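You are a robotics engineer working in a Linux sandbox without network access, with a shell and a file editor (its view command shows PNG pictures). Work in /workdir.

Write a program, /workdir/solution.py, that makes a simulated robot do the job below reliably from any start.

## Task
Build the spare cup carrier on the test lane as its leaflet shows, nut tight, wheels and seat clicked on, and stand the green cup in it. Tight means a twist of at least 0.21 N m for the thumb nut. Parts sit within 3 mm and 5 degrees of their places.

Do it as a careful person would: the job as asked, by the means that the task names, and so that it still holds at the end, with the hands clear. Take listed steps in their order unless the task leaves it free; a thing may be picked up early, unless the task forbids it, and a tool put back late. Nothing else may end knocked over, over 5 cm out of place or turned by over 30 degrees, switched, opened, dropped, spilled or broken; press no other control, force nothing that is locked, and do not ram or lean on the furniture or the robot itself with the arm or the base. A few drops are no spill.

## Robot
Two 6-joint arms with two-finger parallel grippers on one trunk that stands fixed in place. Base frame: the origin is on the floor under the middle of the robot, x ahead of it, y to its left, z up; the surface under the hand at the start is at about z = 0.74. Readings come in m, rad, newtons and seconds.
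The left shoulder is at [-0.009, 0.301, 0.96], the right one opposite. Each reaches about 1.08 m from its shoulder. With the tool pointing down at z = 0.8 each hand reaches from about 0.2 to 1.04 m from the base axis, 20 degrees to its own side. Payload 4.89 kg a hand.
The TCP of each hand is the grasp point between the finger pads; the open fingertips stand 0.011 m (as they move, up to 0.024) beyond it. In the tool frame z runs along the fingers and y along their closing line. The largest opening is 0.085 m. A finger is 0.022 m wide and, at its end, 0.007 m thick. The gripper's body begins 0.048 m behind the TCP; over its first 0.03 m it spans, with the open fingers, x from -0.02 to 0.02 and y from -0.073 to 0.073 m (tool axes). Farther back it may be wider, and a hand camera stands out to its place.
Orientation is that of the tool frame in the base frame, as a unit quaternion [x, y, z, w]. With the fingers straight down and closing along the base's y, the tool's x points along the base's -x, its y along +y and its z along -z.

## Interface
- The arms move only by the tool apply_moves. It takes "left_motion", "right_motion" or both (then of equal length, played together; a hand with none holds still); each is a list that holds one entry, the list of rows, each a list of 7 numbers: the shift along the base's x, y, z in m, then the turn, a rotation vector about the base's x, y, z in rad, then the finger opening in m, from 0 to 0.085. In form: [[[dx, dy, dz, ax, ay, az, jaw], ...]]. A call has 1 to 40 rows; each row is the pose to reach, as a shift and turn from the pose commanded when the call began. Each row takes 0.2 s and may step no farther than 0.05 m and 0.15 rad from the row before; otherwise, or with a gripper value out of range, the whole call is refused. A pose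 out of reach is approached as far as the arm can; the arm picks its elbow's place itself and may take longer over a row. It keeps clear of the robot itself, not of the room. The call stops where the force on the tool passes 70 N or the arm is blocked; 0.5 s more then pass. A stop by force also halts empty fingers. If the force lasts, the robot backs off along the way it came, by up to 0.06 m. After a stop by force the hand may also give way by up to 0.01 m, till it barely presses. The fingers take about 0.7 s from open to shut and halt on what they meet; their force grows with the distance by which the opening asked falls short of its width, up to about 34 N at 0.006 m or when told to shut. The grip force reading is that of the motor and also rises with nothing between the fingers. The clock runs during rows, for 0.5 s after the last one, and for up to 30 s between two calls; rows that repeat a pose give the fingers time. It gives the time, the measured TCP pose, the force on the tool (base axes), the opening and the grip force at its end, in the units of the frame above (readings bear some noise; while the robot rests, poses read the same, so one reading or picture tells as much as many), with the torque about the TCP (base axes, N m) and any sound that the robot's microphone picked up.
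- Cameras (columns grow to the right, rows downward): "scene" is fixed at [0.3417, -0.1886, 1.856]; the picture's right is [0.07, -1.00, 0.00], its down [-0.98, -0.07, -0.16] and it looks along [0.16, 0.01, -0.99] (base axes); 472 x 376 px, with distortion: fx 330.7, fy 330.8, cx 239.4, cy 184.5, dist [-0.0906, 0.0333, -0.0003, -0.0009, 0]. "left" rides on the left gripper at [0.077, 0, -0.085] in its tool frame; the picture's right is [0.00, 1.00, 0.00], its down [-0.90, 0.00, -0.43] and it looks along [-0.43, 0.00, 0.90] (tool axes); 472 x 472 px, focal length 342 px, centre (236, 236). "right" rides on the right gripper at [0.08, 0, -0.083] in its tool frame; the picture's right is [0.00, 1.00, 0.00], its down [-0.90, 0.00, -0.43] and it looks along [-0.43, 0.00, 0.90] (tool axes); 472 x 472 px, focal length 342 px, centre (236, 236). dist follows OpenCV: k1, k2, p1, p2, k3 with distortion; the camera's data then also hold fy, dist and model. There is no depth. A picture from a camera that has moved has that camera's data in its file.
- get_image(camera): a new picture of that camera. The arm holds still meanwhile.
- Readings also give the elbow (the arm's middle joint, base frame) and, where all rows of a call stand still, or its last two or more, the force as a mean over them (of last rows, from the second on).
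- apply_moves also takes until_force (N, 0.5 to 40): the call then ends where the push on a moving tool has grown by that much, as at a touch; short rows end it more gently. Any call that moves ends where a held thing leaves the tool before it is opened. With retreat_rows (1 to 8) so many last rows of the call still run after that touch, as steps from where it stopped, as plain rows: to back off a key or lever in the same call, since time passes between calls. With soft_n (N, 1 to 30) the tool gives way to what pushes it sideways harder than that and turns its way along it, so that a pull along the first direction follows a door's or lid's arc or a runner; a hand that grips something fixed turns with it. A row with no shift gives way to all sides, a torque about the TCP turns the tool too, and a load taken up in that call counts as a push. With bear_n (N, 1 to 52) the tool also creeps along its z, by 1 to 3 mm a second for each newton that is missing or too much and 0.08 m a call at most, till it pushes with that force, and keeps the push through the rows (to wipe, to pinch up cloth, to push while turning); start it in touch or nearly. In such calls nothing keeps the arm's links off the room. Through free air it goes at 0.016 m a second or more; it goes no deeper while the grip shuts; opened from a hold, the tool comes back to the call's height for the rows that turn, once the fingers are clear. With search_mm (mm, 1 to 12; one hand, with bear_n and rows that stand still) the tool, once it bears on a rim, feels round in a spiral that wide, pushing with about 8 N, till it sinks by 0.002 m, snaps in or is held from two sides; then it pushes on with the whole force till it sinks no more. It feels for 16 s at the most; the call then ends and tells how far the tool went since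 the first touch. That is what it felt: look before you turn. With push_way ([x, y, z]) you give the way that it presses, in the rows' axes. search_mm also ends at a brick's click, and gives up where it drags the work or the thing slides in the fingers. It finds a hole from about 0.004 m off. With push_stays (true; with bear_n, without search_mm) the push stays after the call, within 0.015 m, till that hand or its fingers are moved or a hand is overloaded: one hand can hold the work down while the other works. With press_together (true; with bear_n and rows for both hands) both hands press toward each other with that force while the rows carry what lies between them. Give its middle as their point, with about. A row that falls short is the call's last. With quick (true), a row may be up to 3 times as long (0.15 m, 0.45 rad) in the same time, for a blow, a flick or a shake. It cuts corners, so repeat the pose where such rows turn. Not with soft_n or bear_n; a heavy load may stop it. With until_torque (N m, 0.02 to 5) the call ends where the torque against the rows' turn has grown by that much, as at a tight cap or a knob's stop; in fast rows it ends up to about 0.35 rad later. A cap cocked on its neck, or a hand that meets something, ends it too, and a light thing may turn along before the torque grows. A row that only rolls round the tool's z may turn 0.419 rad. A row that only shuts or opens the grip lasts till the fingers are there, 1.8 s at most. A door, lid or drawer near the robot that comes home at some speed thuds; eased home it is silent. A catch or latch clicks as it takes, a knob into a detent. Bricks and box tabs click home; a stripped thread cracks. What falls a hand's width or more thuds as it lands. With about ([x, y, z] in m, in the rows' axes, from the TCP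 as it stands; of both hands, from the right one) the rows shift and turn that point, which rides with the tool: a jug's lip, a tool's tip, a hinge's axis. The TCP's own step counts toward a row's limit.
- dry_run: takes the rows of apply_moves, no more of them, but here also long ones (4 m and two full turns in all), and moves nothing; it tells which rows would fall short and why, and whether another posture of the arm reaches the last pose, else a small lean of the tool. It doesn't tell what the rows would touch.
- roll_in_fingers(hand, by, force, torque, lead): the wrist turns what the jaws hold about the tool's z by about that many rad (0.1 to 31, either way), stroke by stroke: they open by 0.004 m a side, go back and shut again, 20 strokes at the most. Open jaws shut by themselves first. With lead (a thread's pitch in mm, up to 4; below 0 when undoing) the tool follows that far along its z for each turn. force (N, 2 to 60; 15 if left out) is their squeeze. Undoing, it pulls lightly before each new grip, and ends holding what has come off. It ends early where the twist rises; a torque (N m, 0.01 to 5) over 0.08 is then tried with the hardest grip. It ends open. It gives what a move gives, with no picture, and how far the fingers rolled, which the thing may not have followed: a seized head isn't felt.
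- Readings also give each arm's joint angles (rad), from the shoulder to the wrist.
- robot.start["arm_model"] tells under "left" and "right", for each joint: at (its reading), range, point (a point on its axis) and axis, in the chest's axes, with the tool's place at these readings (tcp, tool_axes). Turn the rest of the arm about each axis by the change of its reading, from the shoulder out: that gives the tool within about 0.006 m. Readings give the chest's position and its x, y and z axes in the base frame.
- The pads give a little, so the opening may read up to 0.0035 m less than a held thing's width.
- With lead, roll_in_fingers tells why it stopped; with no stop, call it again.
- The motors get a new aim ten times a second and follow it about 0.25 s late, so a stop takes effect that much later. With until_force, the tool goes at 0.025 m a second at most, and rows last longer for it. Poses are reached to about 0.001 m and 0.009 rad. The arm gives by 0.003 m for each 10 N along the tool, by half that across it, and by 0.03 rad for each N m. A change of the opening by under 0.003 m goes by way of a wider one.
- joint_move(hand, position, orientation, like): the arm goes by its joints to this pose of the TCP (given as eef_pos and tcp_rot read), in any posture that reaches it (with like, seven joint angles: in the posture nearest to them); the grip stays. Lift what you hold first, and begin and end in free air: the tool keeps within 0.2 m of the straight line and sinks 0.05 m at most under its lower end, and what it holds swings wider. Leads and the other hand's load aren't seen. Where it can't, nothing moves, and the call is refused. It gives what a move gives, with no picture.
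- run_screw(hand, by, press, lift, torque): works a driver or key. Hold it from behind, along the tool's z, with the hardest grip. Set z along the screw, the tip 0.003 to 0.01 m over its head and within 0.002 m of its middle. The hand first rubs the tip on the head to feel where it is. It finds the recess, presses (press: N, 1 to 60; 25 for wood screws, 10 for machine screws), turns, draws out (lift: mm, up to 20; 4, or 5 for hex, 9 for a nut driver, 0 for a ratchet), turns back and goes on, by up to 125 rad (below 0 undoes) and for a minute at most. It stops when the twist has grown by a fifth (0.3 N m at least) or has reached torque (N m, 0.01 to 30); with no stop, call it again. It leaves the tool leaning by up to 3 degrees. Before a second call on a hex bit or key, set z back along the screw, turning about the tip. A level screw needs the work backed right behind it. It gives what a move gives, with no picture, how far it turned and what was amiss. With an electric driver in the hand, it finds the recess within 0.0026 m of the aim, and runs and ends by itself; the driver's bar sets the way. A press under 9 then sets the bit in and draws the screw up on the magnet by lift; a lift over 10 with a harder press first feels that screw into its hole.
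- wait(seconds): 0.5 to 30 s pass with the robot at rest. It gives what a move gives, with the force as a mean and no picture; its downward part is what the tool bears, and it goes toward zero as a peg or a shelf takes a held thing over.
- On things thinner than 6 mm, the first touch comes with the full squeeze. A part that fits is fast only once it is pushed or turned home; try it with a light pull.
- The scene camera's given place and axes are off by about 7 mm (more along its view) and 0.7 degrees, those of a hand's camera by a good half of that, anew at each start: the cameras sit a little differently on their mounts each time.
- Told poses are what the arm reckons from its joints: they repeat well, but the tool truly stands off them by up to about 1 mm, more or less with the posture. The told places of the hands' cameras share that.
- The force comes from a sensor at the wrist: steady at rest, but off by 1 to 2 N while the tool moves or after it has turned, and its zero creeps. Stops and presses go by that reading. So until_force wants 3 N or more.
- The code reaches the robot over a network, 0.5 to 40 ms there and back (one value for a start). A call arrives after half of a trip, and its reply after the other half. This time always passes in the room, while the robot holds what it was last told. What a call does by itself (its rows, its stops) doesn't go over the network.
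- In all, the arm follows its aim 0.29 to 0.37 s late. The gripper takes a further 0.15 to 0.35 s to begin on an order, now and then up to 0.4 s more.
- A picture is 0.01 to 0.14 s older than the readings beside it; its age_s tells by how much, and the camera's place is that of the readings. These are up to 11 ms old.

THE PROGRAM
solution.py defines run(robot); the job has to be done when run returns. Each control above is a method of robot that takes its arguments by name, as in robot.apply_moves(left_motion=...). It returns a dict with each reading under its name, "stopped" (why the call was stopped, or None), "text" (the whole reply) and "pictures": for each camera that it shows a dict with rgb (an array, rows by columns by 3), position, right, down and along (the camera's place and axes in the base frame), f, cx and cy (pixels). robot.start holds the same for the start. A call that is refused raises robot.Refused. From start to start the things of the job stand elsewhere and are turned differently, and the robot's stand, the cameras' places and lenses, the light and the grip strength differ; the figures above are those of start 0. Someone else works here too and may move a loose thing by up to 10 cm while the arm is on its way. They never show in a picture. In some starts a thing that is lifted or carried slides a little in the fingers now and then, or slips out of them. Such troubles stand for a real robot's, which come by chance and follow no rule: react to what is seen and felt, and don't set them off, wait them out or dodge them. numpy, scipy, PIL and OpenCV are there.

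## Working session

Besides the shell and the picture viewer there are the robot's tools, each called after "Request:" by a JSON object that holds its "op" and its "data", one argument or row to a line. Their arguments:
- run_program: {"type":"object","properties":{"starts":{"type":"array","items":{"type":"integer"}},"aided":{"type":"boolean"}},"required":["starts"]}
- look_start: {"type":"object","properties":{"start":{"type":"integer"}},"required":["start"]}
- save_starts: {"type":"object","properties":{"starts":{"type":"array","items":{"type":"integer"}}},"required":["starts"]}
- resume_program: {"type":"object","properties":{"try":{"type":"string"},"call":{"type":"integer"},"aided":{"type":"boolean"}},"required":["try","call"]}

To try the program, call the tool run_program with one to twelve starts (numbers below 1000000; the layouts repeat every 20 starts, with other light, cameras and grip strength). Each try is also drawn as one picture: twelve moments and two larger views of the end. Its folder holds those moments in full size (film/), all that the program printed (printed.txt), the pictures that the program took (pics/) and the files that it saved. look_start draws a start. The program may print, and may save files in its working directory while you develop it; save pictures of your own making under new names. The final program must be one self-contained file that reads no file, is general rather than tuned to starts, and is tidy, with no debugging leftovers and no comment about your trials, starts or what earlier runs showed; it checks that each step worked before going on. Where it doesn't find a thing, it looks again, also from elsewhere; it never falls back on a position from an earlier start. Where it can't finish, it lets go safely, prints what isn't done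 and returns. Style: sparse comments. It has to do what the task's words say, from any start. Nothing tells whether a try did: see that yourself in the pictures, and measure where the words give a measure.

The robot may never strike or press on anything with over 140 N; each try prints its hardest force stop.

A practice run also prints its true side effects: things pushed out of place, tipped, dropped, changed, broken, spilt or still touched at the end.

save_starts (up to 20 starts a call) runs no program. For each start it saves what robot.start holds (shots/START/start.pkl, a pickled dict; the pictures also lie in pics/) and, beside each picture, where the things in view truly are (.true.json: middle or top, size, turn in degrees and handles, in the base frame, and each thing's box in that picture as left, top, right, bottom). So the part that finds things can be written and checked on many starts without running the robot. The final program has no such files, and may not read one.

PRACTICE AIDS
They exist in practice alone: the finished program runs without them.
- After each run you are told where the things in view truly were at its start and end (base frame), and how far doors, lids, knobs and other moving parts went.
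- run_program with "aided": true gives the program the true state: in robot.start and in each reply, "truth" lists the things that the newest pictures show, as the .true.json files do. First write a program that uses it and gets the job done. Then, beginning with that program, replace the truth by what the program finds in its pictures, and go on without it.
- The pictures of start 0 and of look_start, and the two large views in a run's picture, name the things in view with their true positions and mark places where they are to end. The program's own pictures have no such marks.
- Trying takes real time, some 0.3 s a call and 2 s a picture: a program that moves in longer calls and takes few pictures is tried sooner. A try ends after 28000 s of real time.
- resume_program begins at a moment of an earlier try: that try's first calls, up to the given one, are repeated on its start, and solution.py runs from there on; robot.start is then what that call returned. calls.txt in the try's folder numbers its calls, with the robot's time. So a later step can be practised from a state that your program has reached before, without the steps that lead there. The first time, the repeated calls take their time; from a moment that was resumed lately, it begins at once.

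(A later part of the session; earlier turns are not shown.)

Request:
{"op": "resume_program", "data": {
  "try": "007_start0",
  "call": 136,
  "aided": true
}}

```text
start 0: the program ran to its end; ended at 432 s after 98 calls; force stops 0; side effects: lc cup is still touched; picture: runs/008_start0/film.png
truly, at the start (base frame, m): belt clamp middle [0.518, -0.436, 0.761], turned 54.0 degrees; carrier sled middle [0.383, 0.128, 0.761], turned -124.0 degrees; drum seal middle [0.723, -0.013, 0.752], turned -83.0 degrees; carrier drum middle [0.74, 0.245, 0.759], turned -139.0 degrees; ballast weight middle [0.496, -0.137, 0.751], turned -125.0 degrees; sensor slug middle [0.595, -0.409, 0.753], turned 137.0 degrees; ballast weight middle [0.43, -0.435, 0.751], turned 8.0 degrees; sensor slug middle [0.359, -0.475, 0.753], turned 48.0 degrees; test cup middle [0.704, -0.361, 0.793], turned 147.0 degrees; guide wheel middle [0.866, -0.394, 0.747], turned -52.0 degrees; guide wheel middle [0.392, -0.042, 0.747], turned 163.0 degrees; guide wheel middle [0.713, -0.475, 0.747], turned 23.0 degrees; guide wheel middle [0.819, -0.353, 0.747], turned -7.0 degrees; thumb nut middle [0.445, -0.27, 0.747], turned 50.0 degrees; cup seat middle [0.712, -0.187, 0.754], turned 93.0 degrees; seal rest middle [0.723, -0.013, 0.745], turned -83.0 degrees
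truly, at the end (base frame, m): carrier sled middle [0.583, -0.09, 0.785], turned -92.0 degrees; drum seal middle [0.583, -0.09, 0.774], turned -84.0 degrees; carrier drum middle [0.583, -0.09, 0.795], turned -92.0 degrees; ballast weight middle [0.584, -0.057, 0.791], turned -37.0 degrees; ballast weight middle [0.43, -0.435, 0.751], turned 8.0 degrees; test cup middle [0.582, -0.082, 0.925], turned 97.0 degrees; guide wheel middle [0.866, -0.394, 0.747], turned -52.0 degrees; guide wheel middle [0.53, -0.148, 0.779], turned 161.0 degrees; guide wheel middle [0.713, -0.475, 0.747], turned 23.0 degrees; guide wheel middle [0.819, -0.353, 0.747], turned -7.0 degrees; cup seat middle [0.583, -0.09, 0.823], turned 95.0 degrees; orange valve cap middle [0.512, 0.42, 0.756], turned 90.0 degrees; yellow valve cap middle [0.512, 0.48, 0.756], turned 90.0 degrees; pilot lens middle [0.607, 0.42, 0.751], turned 90.0 degrees; seal rest middle [0.724, -0.012, 0.745], turned -83.0 degrees; diffuser middle [0.607, 0.49, 0.753], turned 90.0 degrees
 0.754] 94.0 0 [0.74, 0.768]
down t 404.9 p [130.8 -56.5  37.8] f [0.5 0.2 0.5] tq [-0.02  0.07  0.01] w 0.0304 g 0.0 stop  ['hardest press of base, trunk or arm so far: 53 N', 'stops so far: 6']
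grip t 406.3 p [130.7 -56.6  37.9] f [0.1 0.1 0.2] tq [0.02 0.01 0.01] w 0.0156 g 34.1 stop  ['hardest press of base, trunk or arm so far: 53 N', 'stops so far: 6']
lift t 407.6 p [130.3 -57.5 159.7] f [ 0.1  0.5 -1.5] tq [-0.03  0.    0.  ] w 0.0156 g 33.5 stop  ['hardest press of base, trunk or arm so far: 53 N', 'stops so far: 6']
seat hover t 410.8 p [  1.3  39.1 121.5] f [-0.1  0.1 -0.6] tq [0.01 0.   0.  ] w 0.0156 g 33.6 stop  ['hardest press of base, trunk or arm so far: 53 N', 'stops so far: 6']
seat touch (want 106.5) t 412.7 p [  0.   40.  106.3] f [ 0.1 -0.4  0.8] tq [ 0.   -0.09 -0.06] w 0.0156 g 33.5 stop stopped in row 5 (right hand): the force on the tool changed by as much as was asked; the  ['heard: snap', 'hardest press of base, trunk or arm so far: 53 N', 'stops so far: 6']
open t 413.9 p [  0.   40.  106.3] f [0.2 0.1 0.3] tq [0.   0.01 0.  ] w 0.022 g 0.0 stop  ['hardest press of base, trunk or arm so far: 53 N', 'stops so far: 6']
   truth cup seat [0.583, -0.09, 0.823] 95.0 0 [0.809, 0.837]
seat touch t 419.5 p [  0.7   0.  102.4] f [ 0.3 -0.4  0.7] tq [ 0.09 -0.01  0.01] w 0.0 g 24.4 stop stopped in row 10 (right hand): the force on the tool changed by as much as was asked; the ['hardest press of base, trunk or arm so far: 53 N', 'stops so far: 6']
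seat press t 421.2 p [  0.7   0.  102.3] f [-6.1 -3.8 25.6] tq [0.03 0.17 0.  ] w 0.0 g 24.4 stop  ['hardest press of base, trunk or arm so far: 53 N', 'stops so far: 6']
   truth cup seat [0.583, -0.09, 0.823] 95.0 0 [0.809, 0.837]
   truth cup seat [0.583, -0.09, 0.823] 95.0 0 [0.809, 0.837]
cup down t 427.2 p [ 118.8 -146.9  112. ] f [-0.4 -0.5  0. ] tq [ 0.07 -0.05  0.  ] w 0.0249 g 0.1 stop  ['hardest press of base, trunk or arm so far: 53 N', 'stops so far: 6']
cup grip t 428.6 p [ 119.  -148.   114.2] f [-0.2 -1.5  4.4] tq [-0.45 -0.01 -0.01] w 0.0061 g 32.4 stop  ['hardest press of base, trunk or arm so far: 53 N', 'stops so far: 6']
   truth test cup [0.7, -0.277, 0.794] 97.0 1 [0.739, 0.848]
cup up t 430.0 p [ 118. -147.  248.] f [-0.3  0.  -0.7] tq [ 0.01 -0.05 -0.01] w 0.0047 g 31.1 stop  ['hardest press of base, trunk or arm so far: 53 N', 'stops so far: 6']
   truth test cup [0.699, -0.271, 0.924] 97.0 7 [0.865, 0.982]
   truth test cup [0.582, -0.082, 0.925] 97.0 7 [0.866, 0.984]
```

```bash
cd /workdir; d=$(ls -d runs/* | tail -1); sed "s/'hardest press of base, trunk or arm so far: 53 N', 'stops so far: 6'//" $d/printed.txt; tail -1 $d/calls.txt
```

```text
(0, 0, 0) [ 0.   0.  -0.1] [0.    1.    0.001 0.001]
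(0, 0, 0) [ 0.   0.  -0.1] [0.    1.    0.001 0.001]
(1, 0, 0) [-0.1  0.1 -0.2] [0.    1.    0.001 0.001]
(1, 0, 0) [ 0.4  0.3 -0.2] [0.    1.    0.001 0.001]
(1, 0, 0) [0.2 0.1 0. ] [0.    1.    0.001 0.001]
(-1, 0, 0) [0.2 0.4 0. ] [0.    1.    0.001 0.001]
(-1, 0, 0) [ 0.1  0.2 -0.2] [0.    1.    0.001 0.001]
(-1, 0, 0) [ 0.1  0.  -0.1] [0.    1.    0.001 0.001]
(0, 1, 0) [ 0.1  0.2 -0.1] [0.    1.    0.001 0.001]
(0, 1, 0) [-0.1  0.1 -0.2] [0.    1.    0.001 0.001]
(0, -1, 0) [-0.1  0.3 -0.4] [0.    1.    0.001 0.001]
(0, -1, 0) [ 0.2  0.2 -0.1] [0.    1.    0.001 0.001]
(0, 0, -10) [ 0.4  0.3 -0.4] [0.    1.    0.001 0.001]
(0, 0, -10) [0.1 0.4 0.1] [0.    1.    0.001 0.001]
(0, 0, 10) [0.4 0.2 0.1] [0.    1.    0.001 0.001]
(0, 0, 10) [ 0.   0.2 -0.2] [0.    1.    0.001 0.001]
(0.3, 0, 0) [-0.2  0.2 -0.2] [0.    1.    0.001 0.001]
(0.3, 0, 0) [-0.5  0.2 -0.1] [0.    1.    0.001 0.001]
(0.3, 0, 0) [ 0.5  0.5 -0.3] [0.    1.    0.001 0.001]
(0, 0, 0) [ 0.5  0.5 -0.3] [0.    1.    0.001 0.001]
(50, 0, 0) [0.2 0.6 0. ] [0.    1.    0.001 0.   ]
(0, 0, 0) [ 0.   0.3 -0.2] [0.    1.    0.001 0.001]
(-50, 0, 0) [-0.3 -0.2 -0.8] [0.    1.    0.001 0.002]
(0, 0, 0) [ 0.1  0.  -0.4] [0.    1.    0.001 0.001]
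   truth ballast weight [0.496, -0.137, 0.751] -125.0 0 [0.74, 0.762]
   truth ballast weight [0.496, -0.137, 0.751] -125.0 0 [0.74, 0.762]
down t 368.1 p [-86.1 -47.2  32.2] f [-0.6  0.4  0.2] tq [-0.07 -0.08  0.01] w 0.0405 g 0.2 stop  []
grip t 369.5 p [-86.  -47.2  32.3] f [-0.1  0.2  0.3] tq [-0.06 -0.04  0.01] w 0.0249 g 33.8 stop  []
lift t 370.7 p [-87.2 -48.  128.8] f [-0.4  0.2 -0.7] tq [-0.04 -0.05  0.  ] w 0.0249 g 33.9 stop  []
weight hover t 375.0 p [ 1.5 32.2 99.1] f [ 3.1 -1.7  1. ] tq [ 0.21  0.35 -0.05] w 0.0249 g 33.6 stop  []
weight touch (want 71.5) t 377.3 p [ 1.7 33.2 72.7] f [-0.1  0.3  0.3] tq [-0.01  0.01  0.  ] w 0.0249 g 34.2 stop stopped in row 8 (right hand): the force on the tool changed by as much as was asked; the  []
open t 378.5 p [ 1.7 33.1 72.8] f [-0.1  0.   0. ] tq [ 0.   -0.02  0.  ] w 0.0308 g 0.0 stop  []
   truth ballast weight [0.584, -0.057, 0.791] -37.0 0 [0.78, 0.802]
   truth sensor slug [0.595, -0.409, 0.753] 137.0 0 [0.74, 0.766]
   truth sensor slug [0.595, -0.409, 0.753] 137.0 0 [0.74, 0.766]
down t 386.7 p [  12.9 -319.4   35.9] f [-3.7  1.8 -1.3] tq [-0.26 -0.41  0.07] w 0.0308 g 0.0 stop  []
grip t 387.9 p [  12.9 -319.3   35.8] f [-3.4  2.  -1. ] tq [-0.28 -0.39  0.06] w 0.0141 g 34.0 stop  []
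lift t 389.2 p [  12.5 -319.3  160. ] f [-3.2  1.7 -2.2] tq [-0.25 -0.36  0.06] w 0.0141 g 33.7 stop  []
slug hover t 393.4 p [-37.8   1.8  90.7] f [-3.6  1.6 -1.7] tq [-0.22 -0.43  0.05] w 0.0141 g 33.6 stop  []
slug touch (want 75.5) t 395.1 p [-37.2   0.8  76.1] f [0.3 0.  0.4] tq [0.02 0.01 0.01] w 0.0141 g 33.8 stop stopped in row 5 (right hand): the force on the tool changed by as much as was asked; the  []
open t 396.3 p [-38.3   0.7  76.4] f [0.2 0.2 0.2] tq [-0.03  0.03  0.01] w 0.0196 g 0.0 stop  []
   truth sensor slug [0.544, -0.089, 0.793] 138.0 0 [0.78, 0.806]
   truth cup seat [0.712, -0.187, 0.754] 94.0 0 [0.74, 0.768]
   truth cup seat [0.712, -0.187, 0.754] 94.0 0 [0.74, 0.768]
down t 404.9 p [130.8 -56.5  37.8] f [0.5 0.2 0.5] tq [-0.02  0.07  0.01] w 0.0304 g 0.0 stop  []
grip t 406.3 p [130.7 -56.6  37.9] f [0.1 0.1 0.2] tq [0.02 0.01 0.01] w 0.0156 g 34.1 stop  []
lift t 407.6 p [130.3 -57.5 159.7] f [ 0.1  0.5 -1.5] tq [-0.03  0.    0.  ] w 0.0156 g 33.5 stop  []
seat hover t 410.8 p [  1.3  39.1 121.5] f [-0.1  0.1 -0.6] tq [0.01 0.   0.  ] w 0.0156 g 33.6 stop  []
seat touch (want 106.5) t 412.7 p [  0.   40.  106.3] f [ 0.1 -0.4  0.8] tq [ 0.   -0.09 -0.06] w 0.0156 g 33.5 stop stopped in row 5 (right hand): the force on the tool changed by as much as was asked; the  ['heard: snap', ]
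open t 413.9 p [  0.   40.  106.3] f [0.2 0.1 0.3] tq [0.   0.01 0.  ] w 0.022 g 0.0 stop  []
   truth cup seat [0.583, -0.09, 0.823] 95.0 0 [0.809, 0.837]
seat touch t 419.5 p [  0.7   0.  102.4] f [ 0.3 -0.4  0.7] tq [ 0.09 -0.01  0.01] w 0.0 g 24.4 stop stopped in row 10 (right hand): the force on the tool changed by as much as was asked; the []
seat press t 421.2 p [  0.7   0.  102.3] f [-6.1 -3.8 25.6] tq [0.03 0.17 0.  ] w 0.0 g 24.4 stop  []
   truth cup seat [0.583, -0.09, 0.823] 95.0 0 [0.809, 0.837]
   truth cup seat [0.583, -0.09, 0.823] 95.0 0 [0.809, 0.837]
cup down t 427.2 p [ 118.8 -146.9  112. ] f [-0.4 -0.5  0. ] tq [ 0.07 -0.05  0.  ] w 0.0249 g 0.1 stop  []
cup grip t 428.6 p [ 119.  -148.   114.2] f [-0.2 -1.5  4.4] tq [-0.45 -0.01 -0.01] w 0.0061 g 32.4 stop  []
   truth test cup [0.7, -0.277, 0.794] 97.0 1 [0.739, 0.848]
cup up t 430.0 p [ 118. -147.  248.] f [-0.3  0.  -0.7] tq [ 0.01 -0.05 -0.01] w 0.0047 g 31.1 stop  []
   truth test cup [0.699, -0.271, 0.924] 97.0 7 [0.865, 0.982]
   truth test cup [0.582, -0.082, 0.925] 97.0 7 [0.866, 0.984]
234 431.8 s get_image
```

```bash
cd /workdir; ls; ls runs shots/0 shots/0/pics; cat src/a_geom.py
```

```text
ba0.py
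base.py
camlib.py
ex1.py
ex2.py
ex3.py
m1.png
m2.png
meas.npy
meas.py
mont.py
pics
room.py
runs
shots
solution.py
src
start0
tab.py
tri.py
runs:
002_start3
003_start0
004_start0
005_start0
006_start0
007_start0
008_start0

shots/0:
pics
start.pkl

shots/0/pics:
000_left.json
000_left.png
000_left.true.json
000_right.json
000_right.png
000_right.true.json
000_scene.json
000_scene.png
000_scene.true.json
"""Builds the spare cup carrier on the test lane and stands the green cup in it."""
import itertools

import cv2
import numpy as np
from scipy import ndimage
from scipy.spatial.transform import Rotation

MM = 0.001
TABLE = 0.74
UP = np.array([0.0, 0.0, 1.0])


def turn(vector):
    return cv2.Rodrigues(np.asarray(vector, float))[0]


def turn_of(matrix):
    return Rotation.from_matrix(matrix).as_rotvec()


def spin(yaw):
    return turn(yaw * UP)


def wrap(angle, period=2 * np.pi):
    return (angle + period / 2) % period - period / 2


def norm(vector):
    return np.linalg.norm(vector, axis=-1)


class Pose:
    def __init__(self, p, R=None):
        self.p = np.array(p, float)
        self.R = np.eye(3) if R is None else R

    def __mul__(self, other):
        return Pose(self(other.p), self.R @ other.R)

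    def __call__(self, points):
        return np.asarray(points) @ self.R.T + self.p

    def inv(self):
        return Pose(-self.p @ self.R, self.R.T)

    def moved(self, shift, rotvec=(0, 0, 0)):
        return Pose(self.p + shift, turn(rotvec) @ self.R)

    @property
    def yaw(self):
        return np.arctan2(self.R[1, 0], self.R[0, 0])

    @property
    def tilt(self):
        return np.arccos(np.clip(self.R[2, 2], -1, 1))


def circle(centre, radius, z):
    count = int(np.clip(radius / MM * 2.9, 18, 110))
    a = (np.arange(count) + 0.5) * 2 * np.pi / count
    c, s, o = np.cos(a), np.sin(a), np.zeros(count)
    return np.c_[centre[0] + radius * c, centre[1] + radius * s, z + o], np.c_[-s, c, o]


def segment(a, b):
    a, b = np.array(a, float), np.array(b, float)
    count = int(np.clip(norm(b - a) / MM * 0.37, 2, 45))
    k = (np.arange(count)[:, None] + 0.5) / count
    return a + k * (b - a), np.tile((b - a) / norm(b - a), (count, 1))


class Tube:
    """An upright cylinder or cone with a bore, given in mm."""

    def __init__(self, r, z0, z1, at=(0, 0), bore=0, foot=None, holes=()):
        self.r, self.z0, self.z1, self.bore = r * MM, z0 * MM, z1 * MM, bore * MM
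        self.foot = self.r if foot is None else foot * MM
        self.at = np.array(at) * MM
        self.holes = np.reshape(holes, (-1, 3)) * MM

    def gap(self, P):
        """Roughly the distance of points from the solid, below zero inside it."""
        z = P[..., 2]
        taper = (self.r - self.foot) * np.clip((self.z1 - z) / (self.z1 - self.z0), 0, 1)
        d = np.hypot(P[..., 0] - self.at[0], P[..., 1] - self.at[1]) + taper
        side = np.maximum(d - self.r, self.bore - d) if self.bore else d - self.r
        return pierced(self, P, side)

    def outlines(self):
        rims = [circle(self.at, self.r, self.z1), circle(self.at, self.foot, self.z0)]
        if self.bore:
            rims += [circle(self.at, self.bore, self.z1),
                     circle(self.at, self.bore - self.r + self.foot, self.z0)]
        return rims + [circle(h[:2], h[2], self.z1) for h in self.holes]

    def flanks(self, eye):
        away = eye[:2] - self.at
        slope = (self.r - self.foot) / (self.z1 - self.z0)
        level = self.foot + slope * (eye[2] - self.z0)
        if norm(away) < 1.3 * level or self.z1 - self.z0 < 7 * MM:
            return []
        lines = []
        for side in (-1, 1):
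            a = np.arctan2(away[1], away[0]) + side * np.arccos(level / norm(away))
            out = np.array([np.cos(a), np.sin(a)])
            lines.append(segment([*(self.at + self.foot * out), self.z0], [*(self.at + self.r * out), self.z1]))
        return lines


class Slab:
    """An upright box given by its half sides, in mm."""

    def __init__(self, hx, hy, z0, z1, at=(0, 0), corner=0, holes=()):
        self.half, self.z0, self.z1 = np.array([hx, hy]) * MM, z0 * MM, z1 * MM
        self.at, self.corner = np.array(at) * MM, corner * MM
        self.holes = np.reshape(holes, (-1, 3)) * MM

    def gap(self, P):
        x = np.abs(P[..., 0] - self.at[0]) - self.half[0] + self.corner
        y = np.abs(P[..., 1] - self.at[1]) - self.half[1] + self.corner
        side = np.hypot(np.maximum(x, 0), np.maximum(y, 0)) + np.minimum(np.maximum(x, y), 0)
        return pierced(self, P, side - self.corner)

    def outlines(self):
        (x, y), (hx, hy), c = self.at, self.half, self.corner
        lines = [circle(h[:2], h[2], self.z1) for h in self.holes]
        for z in (self.z1, self.z0) if self.z1 - self.z0 > 2 * MM else (self.z1,):
            for s in (-1, 1):
                lines.append(segment([x - hx + c, y + s * hy, z], [x + hx - c, y + s * hy, z]))
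                lines.append(segment([x + s * hx, y - hy + c, z], [x + s * hx, y + hy - c, z]))
        return lines

    def flanks(self, eye):
        return []


def pierced(solid, P, side):
    for x, y, r in solid.holes:
        side = np.maximum(side, r - np.hypot(P[..., 0] - x, P[..., 1] - y))
    return np.maximum(side, np.maximum(solid.z0 - P[..., 2], P[..., 2] - solid.z1))


class Shape:
    def __init__(self, *solids):
        self.solids = solids
        self.rims = [line for s in solids for line in s.outlines()]
        points = np.vstack([p for p, _ in self.rims])
        self.low, self.high = points[:, 2].min(), points[:, 2].max()
        self.reach = norm(points[:, :2]).max()

    def gap(self, P):
        return np.min([s.gap(P) for s in self.solids], axis=0)

    def hides(self, P, eye):
        """Which points this shape hides from the eye, all in its own frame."""
        ray = eye - P
        ray /= norm(ray)[:, None]
        middle = (self.high + self.low) / 2 * UP
        ball = np.hypot(self.reach, (self.high - self.low) / 2)
        along = np.sum((middle - P) * ray, axis=1)
        chord = np.sqrt(np.maximum(ball ** 2 - norm(middle - P) ** 2 + along ** 2, 0))
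        first, last = np.maximum(along - chord, 0), along + chord
        rise = np.where(np.abs(ray[:, 2]) < 1e-6, 1e-6, ray[:, 2])
        ends = np.sort(np.c_[self.low - P[:, 2], self.high - P[:, 2]] / rise[:, None], axis=1)
        first, last = np.maximum(first, ends[:, 0]), np.minimum(last, ends[:, 1])
        hidden = last > first
        if hidden.any():
            t = first[hidden, None] + (last - first)[hidden, None] * np.linspace(0.02, 0.98, 28)
            hidden[hidden] = (self.gap(P[hidden, None] + t[..., None] * ray[hidden, None]) < -0.2 * MM).any(axis=1)
        return hidden

    def edges(self, eye):
        lines = self.rims + [line for s in self.solids for line in s.flanks(eye)]
        return np.vstack([p for p, _ in lines]), np.vstack([t for _, t in lines])
```

```bash
cd /workdir; cat meas.py camlib.py mont.py base.py ex3.py
```

```text
import sys,json; sys.path.insert(0,'src')
exec(open('src/a_geom.py').read())
from PIL import Image
class V:
        p=json.load(open(path.replace('.png','.json'))); s.rgb=np.array(Image.open(path).convert('RGB')); s.name=path
        R=np.array([p['right'],p['down'],p['along']]).T; u,_,vt=np.linalg.svd(R)
        s.told=Pose(p['position'],u@vt); s.f=p['f']; s.hand='left' if 'left' in path else 'right'
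        s.L=cv2.GaussianBlur(np.log(s.rgb.astype('float32')+12),(0,0),0.6)
        m=np.ones((472,472),'uint8')
        cv2.fillPoly(m,[np.array([[0,330],[60,305],[85,275],[125,275],[135,330],[100,435],[100,472],[0,472]]),np.array([[472,330],[412,305],[387,275],[347,275],[337,330],[372,435],[372,472],[472,472]])],0); m[445:]=0
        m[:4]=0;m[:,:4]=0;m[:,-4:]=0
        s.mask=m
    def cam(s,c): return s.told*Pose(c[:3]*MM,turn(c[3:6]*0.001))
    def proj(s,P,c):
        q=s.cam(c).inv()(P); return q[:,:2]/q[:,2:]*s.f+235.5
def seek(v,uv,n,rng):
    k=np.arange(-rng-1,rng+1.01,0.5); t=np.c_[-n[:,1],n[:,0]]
    prof=0
    for o in (-1.5,0,1.5):
        G=(uv[:,None]+k[None,:,None]*n[:,None]+o*t[:,None]).astype('float32')
        prof=prof+cv2.remap(v.L,G[...,0],G[...,1],cv2.INTER_CUBIC)/3
    g=norm(prof[:,2:]-prof[:,:-2]); kk=k[1:-1]
    pk=(g[:,1:-1]>=g[:,2:])&(g[:,1:-1]>g[:,:-2])
    sc=np.where(pk,np.minimum(g[:,1:-1],0.5)*np.exp(-0.5*(kk[1:-1]/(0.6*rng))**2),0)
    i=sc.argmax(1)+1; r=np.arange(len(uv))
    a,b,c=g[r,i-1],g[r,i],g[r,i+1]
    off=kk[i]+0.25*(a-c)/np.minimum(a-2*b+c,-1e-6)
    w=np.where(sc.max(1)>0,b*b/(b*b+0.12**2),0)
    return np.where(w>0,off,0),w
M={}
def model(name,fixed=(),**kw):
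    def d(f): M[name]=(f,kw,fixed); return f
    return d
S=(-1,1)
@model('sled',t=7,hx=69.5,hy=59.5,h=33,hr=5.7,ro=44.5,ri=42.5,rt=8.5,pr=7.5,pz=27,sr=4,px=59,py=49,cr=3,cz=19)
def _(t,hx,hy,h,hr,ro,ri,rt,pr,pz,sr,px,py,cr,cz):
    return Shape(Slab(hx,hy,0,t,corner=9,holes=[(s*h,0,hr) for s in S]),Tube(ro,t,rt,bore=ri),Tube(pr,t,pz),Tube(sr,pz,41),*[Tube(cr,t,cz,(a*px,b*py)) for a in S for b in S])
@model('clamp',t=8,h=14.2,hr=3.8,p=33,pr=5)
def _(t,h,hr,p,pr):
    return Shape(Slab(45,13,0,t,corner=4,holes=[(s*h,0,hr) for s in S]),*[Tube(pr,t,41,(s*p,0)) for s in S])
@model('drum',ro=61,ri=57,t=3,h=33,hr=5.7,uo=12,ui=8.3,uz=17,s_=39,so=10.5,si=8,sz=10)
def _(ro,ri,t,h,hr,uo,ui,uz,s_,so,si,sz):
    return Shape(Tube(ro,0,38,bore=ri),Tube(ri,0,t,holes=[(s*h,0,hr) for s in S]+[(0,0,ui)]),Tube(uo,t,uz,bore=ui),*[Tube(so,t,sz,(0,s*s_),bore=si) for s in S])
@model('seat',t=8,b=5,co=47.5,ci=35.5,cb=33,fz=9)
def _(t,b,co,ci,cb,fz):
    return Shape(Tube(61,b,t),Tube(co,t,28,bore=ci),Tube(cb+2.3,fz,24,bore=cb))
@model('seal',ri=45,ro=57)
def _(ri,ro): return Shape(Tube(ro,10,15,bore=ri))
@model('lane',L=112,W=66,t=12,ry=40,rw=5,rz=22,wi=62,wz=35,bw=16,bl=111,bz=13,p=14,pr=2.8,pz=20,tx=121,tw=11,tz=3)
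def _(L,W,t,ry,rw,rz,wi,wz,bw,bl,bz,p,pr,pz,tx,tw,tz):
    return Shape(Slab(L,W,0,t),*[Slab(L,rw,t,rz,(0,s*ry)) for s in S],*[Slab(L,(W-wi)/2,t,wz,(0,s*(W+wi)/2)) for s in S],Slab(bl,bw,bz-1.5,bz),*[Tube(pr,bz,pz,(s*p,0)) for s in S],*[Slab(tx-L,tw,0,tz,(s*tx,0)) for s in S])
@model('nut',r=14,b=5)
def _(r,b): return Shape(Tube(r,0,14,bore=b))
@model('weight',r=12.5,b=6.5)
def _(r,b): return Shape(Tube(r,0,22,bore=b))
@model('wheel',r=11,b=4)
def _(r,b): return Shape(Tube(r,0,14,bore=b))
@model('slug',r=7)
def _(r): return Shape(Tube(r,0,26))
@model('cup',r=44,f=29,b=41)
def _(r,f,b): return Shape(Tube(r,103,106,bore=b),Tube(b+.7,0,103,foot=f,bore=b))
d='runs/005_start0/pics/'
l=lambda s:[V(d+x+'_left.png') for x in s.split()]; r=lambda s:[V(d+x+'_right.png') for x in s.split()]
objs={'sled':([383,128,-124],l('002 004 007 009 012')),'lane':([582.7,-89.9,90.25],l('015 018 020 023 025 029')+r('061 064 080 082')),'drum':([740,245,-139],l('037 040 042 044')),'seal':([723,-13,0],l('034 029 020 044')),
 'clamp':([518,-436,54],r('049 052')),'nut':([445,-270,0],r('055 058')),'weight':([496,-137,0],r('061 064')+l('023')),'wheel':([392,-42,0],r('067 070')),'slug':([359,-475,0],r('074 076')),'seat':([712,-187,0],r('080 082')+l('020')),'cup':([704,-361,0],r('086 088'))}
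names=[];x0=[];sig=[]
def add(n,v,s): names.append(n);x0.append(v);sig.append(s)
for h,c in (('left',[-0.17,1.78,-4.76,3.7,-3.8,4.4]),('right',[-.5,8.9,4.4,7.5,2.2,-15])):
    for i in range(6): add(f'{h}.{i}',c[i],8)
for o,(p,_) in objs.items():
    for i in range(3): add(f'{o}.p{i}',p[i],0.5 if o!='lane' else 10)
    for k,v in M[o][1].items(): add(f'{o}.{k}',v,3)
x0=np.array(x0,float);sig=np.array(sig,float);x=x0.copy();ix={n:i for i,n in enumerate(names)}
def state(o,x):
    p=x[ix[o+'.p0']:][:3]
    return M[o][0](**{k:x[ix[f'{o}.{k}']] for k in M[o][1]}),Pose([p[0]*MM,p[1]*MM,TABLE],spin(np.radians(p[2])))
def pts(sh,ps,v,x):
    c=x[ix[v.hand+'.0']:][:6]; eye=ps.inv()(v.cam(c).p); P,T=sh.edges(eye); return P,T,eye,c
if __name__=='__main__':
  for it,rng in enumerate([3,3,3,2.5,2.5,2.5,2.5,2,2,2,2,2,1.5,1.5,1.5]):
    H=np.diag(1/(sig*np.where([(it<3 and '.p' not in n[-3:-1]+'' and n.split('.')[0] in objs and n[-2:] not in('p0','p1','p2')) for n in names],0.03,1))**2)*(1)
    g=H@(x0-x); tot=[]
    for o,(p,vs) in objs.items():
        sh,ps=state(o,x); own=[i for i,n in enumerate(names) if n.startswith(o+'.')]
        pert={}
        for i in own:
            y=x.copy();y[i]+=1e-4;pert[i]=state(o,y)
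        for v in vs:
            P,T,eye,c=pts(sh,ps,v,x); uv=v.proj(ps(P),c); t=v.proj(ps(P+T*1e-4),c)-uv; t/=norm(t)[:,None]; n=np.c_[-t[:,1],t[:,0]]
            q=np.clip(uv.round().astype(int),0,471); ok=(v.mask[q[:,1],q[:,0]]>0)&~sh.hides(P,eye)
            if ok.sum()<5: continue
            off,w=seek(v,uv[ok],n[ok],rng); J=np.zeros((ok.sum(),len(x)))
            for i in own+list(range(ix[v.hand+'.0'],ix[v.hand+'.0']+6)):
                y=x.copy();y[i]+=1e-4; s2,p2=pert.get(i,(sh,ps)); P2,_,_,c2=pts(s2,p2,v,y)
                if len(P2)==len(P): J[:,i]=((v.proj(p2(P2),c2)-uv)*n).sum(1)[ok]/1e-4
            w=w/(1+(off/(0.35*rng))**2)*0.3
            H+=J.T@(J*w[:,None]); g+=J.T@(w*off); tot.append(np.abs(off[w>0.05]))
    x+=np.linalg.solve(H,g); print(it,np.median(np.concatenate(tot)))
  sd=np.sqrt(np.diag(np.linalg.inv(H)))
  for o in ['left','right']+list(objs): print(o,' '.join(f"{n.split('.')[1]}={x[i]:.2f}" for i,n in enumerate(names) if n.startswith(o+'.')))
  np.save('meas.npy',x)
  ims=[]
  for o,(p,vs) in objs.items():
    sh,ps=state(o,x)
    for v in vs[:2]+vs[3:4]*(o in('lane','drum')):
        P,T,eye,c=pts(sh,ps,v,x); uv=v.proj(ps(P),c)[~sh.hides(P,eye)]
        uv=uv[(uv>0).all(1)&(uv<472).all(1)]
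        m=(uv.max(0)+uv.min(0))/2; hs=(uv.max(0)-uv.min(0)).max()/2+8; N=480 ; k=N/2/hs
        A=np.array([[k,0,N/2-k*m[0]],[0,k,N/2-k*m[1]]]); im=cv2.warpAffine((255*(v.rgb/255.)**0.7).astype('uint8'),A,(N,N),flags=cv2.INTER_CUBIC)
        for u in uv@A[:,:2].T+A[:,2]: cv2.circle(im,tuple((u*16).astype(int)),12,(255,0,0),-1,cv2.LINE_AA,4)
        ims.append(im)
  ims+= [ims[0]*0]*(-len(ims)%12)
  for j in range(len(ims)//12): Image.fromarray(np.vstack([np.hstack(ims[j*12+i:j*12+i+4]) for i in (0,4,8)])).save(f'm{j+1}.png')
import numpy as np, cv2, json, pickle
from PIL import Image
class Cam:
    def __init__(s,p):
        s.rgb=p.get('rgb'); s.p=np.array(p['position'],float)
        R=np.array([p['right'],p['down'],p['along']],float)
        u,_,vt=np.linalg.svd(R); s.R=u@vt
        s.K=np.array([[p['f'],0,p['cx']],[0,p.get('fy',p['f']),p['cy']],[0,0,1.]])
        s.d=np.array(p['dist'],float) if p.get('dist') is not None else None
    def proj(s,P):
        P=np.asarray(P,float); q=(P-s.p)@s.R.T
        x=q[...,0]/q[...,2]; y=q[...,1]/q[...,2]
        if s.d is not None:
            k1,k2,p1,p2,k3=s.d; r=x*x+y*y; g=1+k1*r+k2*r*r+k3*r**3
            x,y=x*g+2*p1*x*y+p2*(r+2*x*x), y*g+p1*(r+2*y*y)+2*p2*x*y
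        return np.stack([x*s.K[0,0]+s.K[0,2],y*s.K[1,1]+s.K[1,2]],-1)
    def ray(s,uv):
        uv=np.asarray(uv,float); sh=uv.shape
        n=cv2.undistortPoints(uv.reshape(-1,1,2),s.K,s.d).reshape(-1,2)
        d=np.c_[n,np.ones(len(n))]@s.R
        return d.reshape(sh[:-1]+(3,))
    def at(s,uv,z):
        d=s.ray(uv); return s.p+d*((z-s.p[2])/d[...,2])[...,None]
def load(path):
    p=json.load(open(path.replace('.png','.json'))); p['rgb']=np.array(Image.open(path).convert('RGB')); return Cam(p)
def tri(cams,uvs):
    A=np.zeros((3,3));b=np.zeros(3)
    for c,uv in zip(cams,uvs):
        d=c.ray(uv); d/=np.linalg.norm(d); M=np.eye(3)-np.outer(d,d); A+=M;b+=M@c.p
    return np.linalg.solve(A,b)
import sys,glob,numpy as np
from PIL import Image, ImageDraw
def mont(files,out,cols=4,scale=1.0,rot=0,crop=None,gamma=1.0):
    ims=[Image.open(f).convert('RGB') for f in files]
    if crop: ims=[i.crop(crop) for i in ims]
    if rot: ims=[i.rotate(rot) for i in ims]
    if gamma!=1: ims=[Image.fromarray((255*(np.array(i)/255.)**gamma).astype('uint8')) for i in ims]
    w=int(max(i.width for i in ims)*scale);h=int(max(i.height for i in ims)*scale)
    W=Image.new('RGB',(w*min(cols,len(ims)),h*((len(ims)+cols-1)//cols)))
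    for k,i in enumerate(ims):
        i=i.resize((int(i.width*scale),int(i.height*scale)),Image.BICUBIC)
        ImageDraw.Draw(i).text((2,2),'/'.join(files[k].split('/')[-3::2]),fill=(255,255,0))
        W.paste(i,((k%cols)*w,(k//cols)*h))
    W.save(out)
if __name__=='__main__':
    mont(sys.argv[5:],'m1.png',int(sys.argv[1]),float(sys.argv[2]),int(sys.argv[3]),gamma=float(sys.argv[4]))
import numpy as np, cv2
from scipy.spatial.transform import Rotation as Rot
DOWN = Rot.from_quat([0, 1, 0, 0])
def yawed(a, pitch=0.0):
    return Rot.from_rotvec([0, 0, a]) * Rot.from_rotvec([0, -pitch, 0]) * DOWN
class Arm:
    def __init__(s, robot, name):
        s.robot, s.name = robot, name
        s.read(robot.start)
        s.jaw = 0.085
    def read(s, r):
        n = s.name
        s.last = r
        s.p = np.array(r[n + '_eef_pos']); s.R = Rot.from_quat(r[n + '_tcp_rot'])
        s.f = np.array(r[n + '_ft_force']); s.tq = np.array(r[n + '_ft_torque']); s.w = r[n + '_grip_width']
        s.q = np.array(r[n + '_joint angles'])
        return r
    def rows(s, rows, **kw):
        return s.read(s.robot.apply_moves(**{s.name + '_motion': [[list(map(float, r)) for r in rows]]}, **kw))
    def go(s, p=None, R=None, jaw=None, step=0.04, turn=0.14, hold=0, **kw):
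        d = np.zeros(3) if p is None else np.asarray(p, float) - s.p
        a = np.zeros(3) if R is None else (R * s.R.inv()).as_rotvec()
        if jaw is not None: s.jaw = jaw
        n = int(max(1, np.ceil(np.linalg.norm(d) / step), np.ceil(np.linalg.norm(a) / turn)))
        rows = [[*(d * k / n), *(a * k / n), s.jaw] for k in range(1, n + 1)]
        rows += [rows[-1]] * hold
        return s.rows(rows, **kw)
    def snap(s):
        r = s.robot.get_image(camera=s.name)
        return r
C=np.array([0.58225,-0.0897]); T=0.74
def say(A,tag,r=None):
    r=A.last; extra=[l[:150] for l in r['text'].split('\n') if not l.startswith(('left_','right_','chest','t:','left j','right j','stopped'))]
    print(tag,'t',r['t'],'p',((A.p-[*C,T])*1000).round(1),'f',A.f,'tq',A.tq,'w',A.w,'g',r[A.name+'_grasp_force'],'stop',(r['stopped'] or '')[:90],extra)
def exact(A,p,R=None):
    A.go(p,R); A.go(p,R)
def tr(A,name,xy):
    r=A.snap(); t=min([t for t in r['truth'] if name in t['name']],key=lambda t:np.linalg.norm(np.array(t['centre'][:2])-xy))
    print('   truth',t['name'],t['centre'],t['yaw'],t['tilt'],t['foot_top_z']); return t
def pick(A,name,xy,yaw,tip,opening,zup=0.87,off=(0,0),rel=False):
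    R=yawed(np.radians(yaw))
    A.go([A.p[0],A.p[1],max(A.p[2],0.9)]); A.go([*xy,0.9],R,opening); t0=tr(A,name,xy)
    A.go([*xy,T+tip+0.075]); t=tr(A,name,xy)
    if np.linalg.norm(np.array(t['centre'][:2])-xy)>0.003:
        xy=t['centre'][:2]
        if rel: R=yawed(np.radians(t['yaw']))
    xy=np.array(xy)+off
    A.go([*xy,T+tip+0.075],R)
    exact(A,[*xy,T+tip+0.024],R); say(A,'down')
    A.go(jaw=0); say(A,'grip')
    A.go([*xy,zup]); say(A,'lift')
def put(A,xy,yaw,zend,hover,opening,force=8,press=0,tag='',search=True):
    R=yawed(np.radians(yaw))
    A.go([*xy,A.p[2]],R); exact(A,[*xy,T+zend+hover],R); say(A,tag+' hover'); A.snap()
    A.go([*xy,T+zend-0.004],step=0.004,until_force=force); say(A,tag+' touch (want %.1f)'%(zend*1000))
    if search and A.p[2]-T>zend+0.002:
        A.go(hold=5,bear_n=press or 10,search_mm=4); say(A,'search')
    elif press:
        A.go(hold=5,bear_n=press); say(A,'press')
    if opening:
        A.go(jaw=opening); say(A,'open'); A.go([*xy,0.88]); tr(A,tag,xy)

def run(robot):
    A = Arm(robot, 'right') if 'right_eef_pos' in robot.start else None
    if A is None:
        robot.start = robot.wait(seconds=0.5); A = Arm(robot, 'right')
    A.jaw=0.041
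    A.go([*C,0.9]); A.go(None,yawed(0))
    p0=A.p.copy()
    for d in [(0,0,0),(0,0,0),(1,0,0),(1,0,0),(1,0,0),(-1,0,0),(-1,0,0),(-1,0,0),(0,1,0),(0,1,0),(0,-1,0),(0,-1,0),(0,0,-10),(0,0,-10),(0,0,10),(0,0,10),(0.3,0,0),(0.3,0,0),(0.3,0,0),(0,0,0),(50,0,0),(0,0,0),(-50,0,0),(0,0,0)]:
        p0=p0+np.array(d)/1000
        A.rows([[*(np.array(d)/1000*0.99999),0,0,0,A.jaw]]); print(d,((A.p-p0)*1000).round(1),A.R.as_quat().round(3))
    u=np.array([np.cos(np.radians(88)),np.sin(np.radians(88))]); v=np.array([-u[1],u[0]]); D=np.array([0.5828,-0.0897])
    pick(A,'weight',[0.496,-0.1373],0,0.008,0.04)
    put(A,D+0.033*u,88,0.0395+0.008+0.024,0.027,0.031,tag='weight')
    pick(A,'slug',[0.595,-0.409],0,0.012,0.03,zup=0.9)
    put(A,D+0.0387*v,0,0.0395+0.012+0.024,0.015,0.02,tag='slug')
    pick(A,'seat',[0.7123,-0.187],0,0.014,0.03,zup=0.9,off=(0,0.04))
    put(A,D+[0,0.04],0,0.0735-0.005+0.014+0.024,0.015,0.022,tag='seat',search=False)
    A.go([*D,0.87],jaw=0); A.go(jaw=0)
    A.go([*D,0.83],step=0.004,until_force=10); say(A,'seat touch')
    A.go(hold=5,bear_n=25); say(A,'seat press'); A.go([*D,0.9]); tr(A,'seat',D)
    t=tr(A,'cup',D) ; xy=np.array([0.701,-0.278])
    A.go([*D,0.93],jaw=0.025); A.go([xy[0],xy[1]+0.041,0.93]); A.snap()
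    exact(A,[xy[0],xy[1]+0.041,T+0.088+0.024]); say(A,'cup down'); A.go(jaw=0); say(A,'cup grip'); tr(A,'test cup',xy)
    A.go([xy[0],xy[1]+0.041,0.99]); say(A,'cup up'); tr(A,'test cup',xy)
    A.go([D[0],D[1]+0.041,0.99]); t=tr(A,'test cup',D)
```

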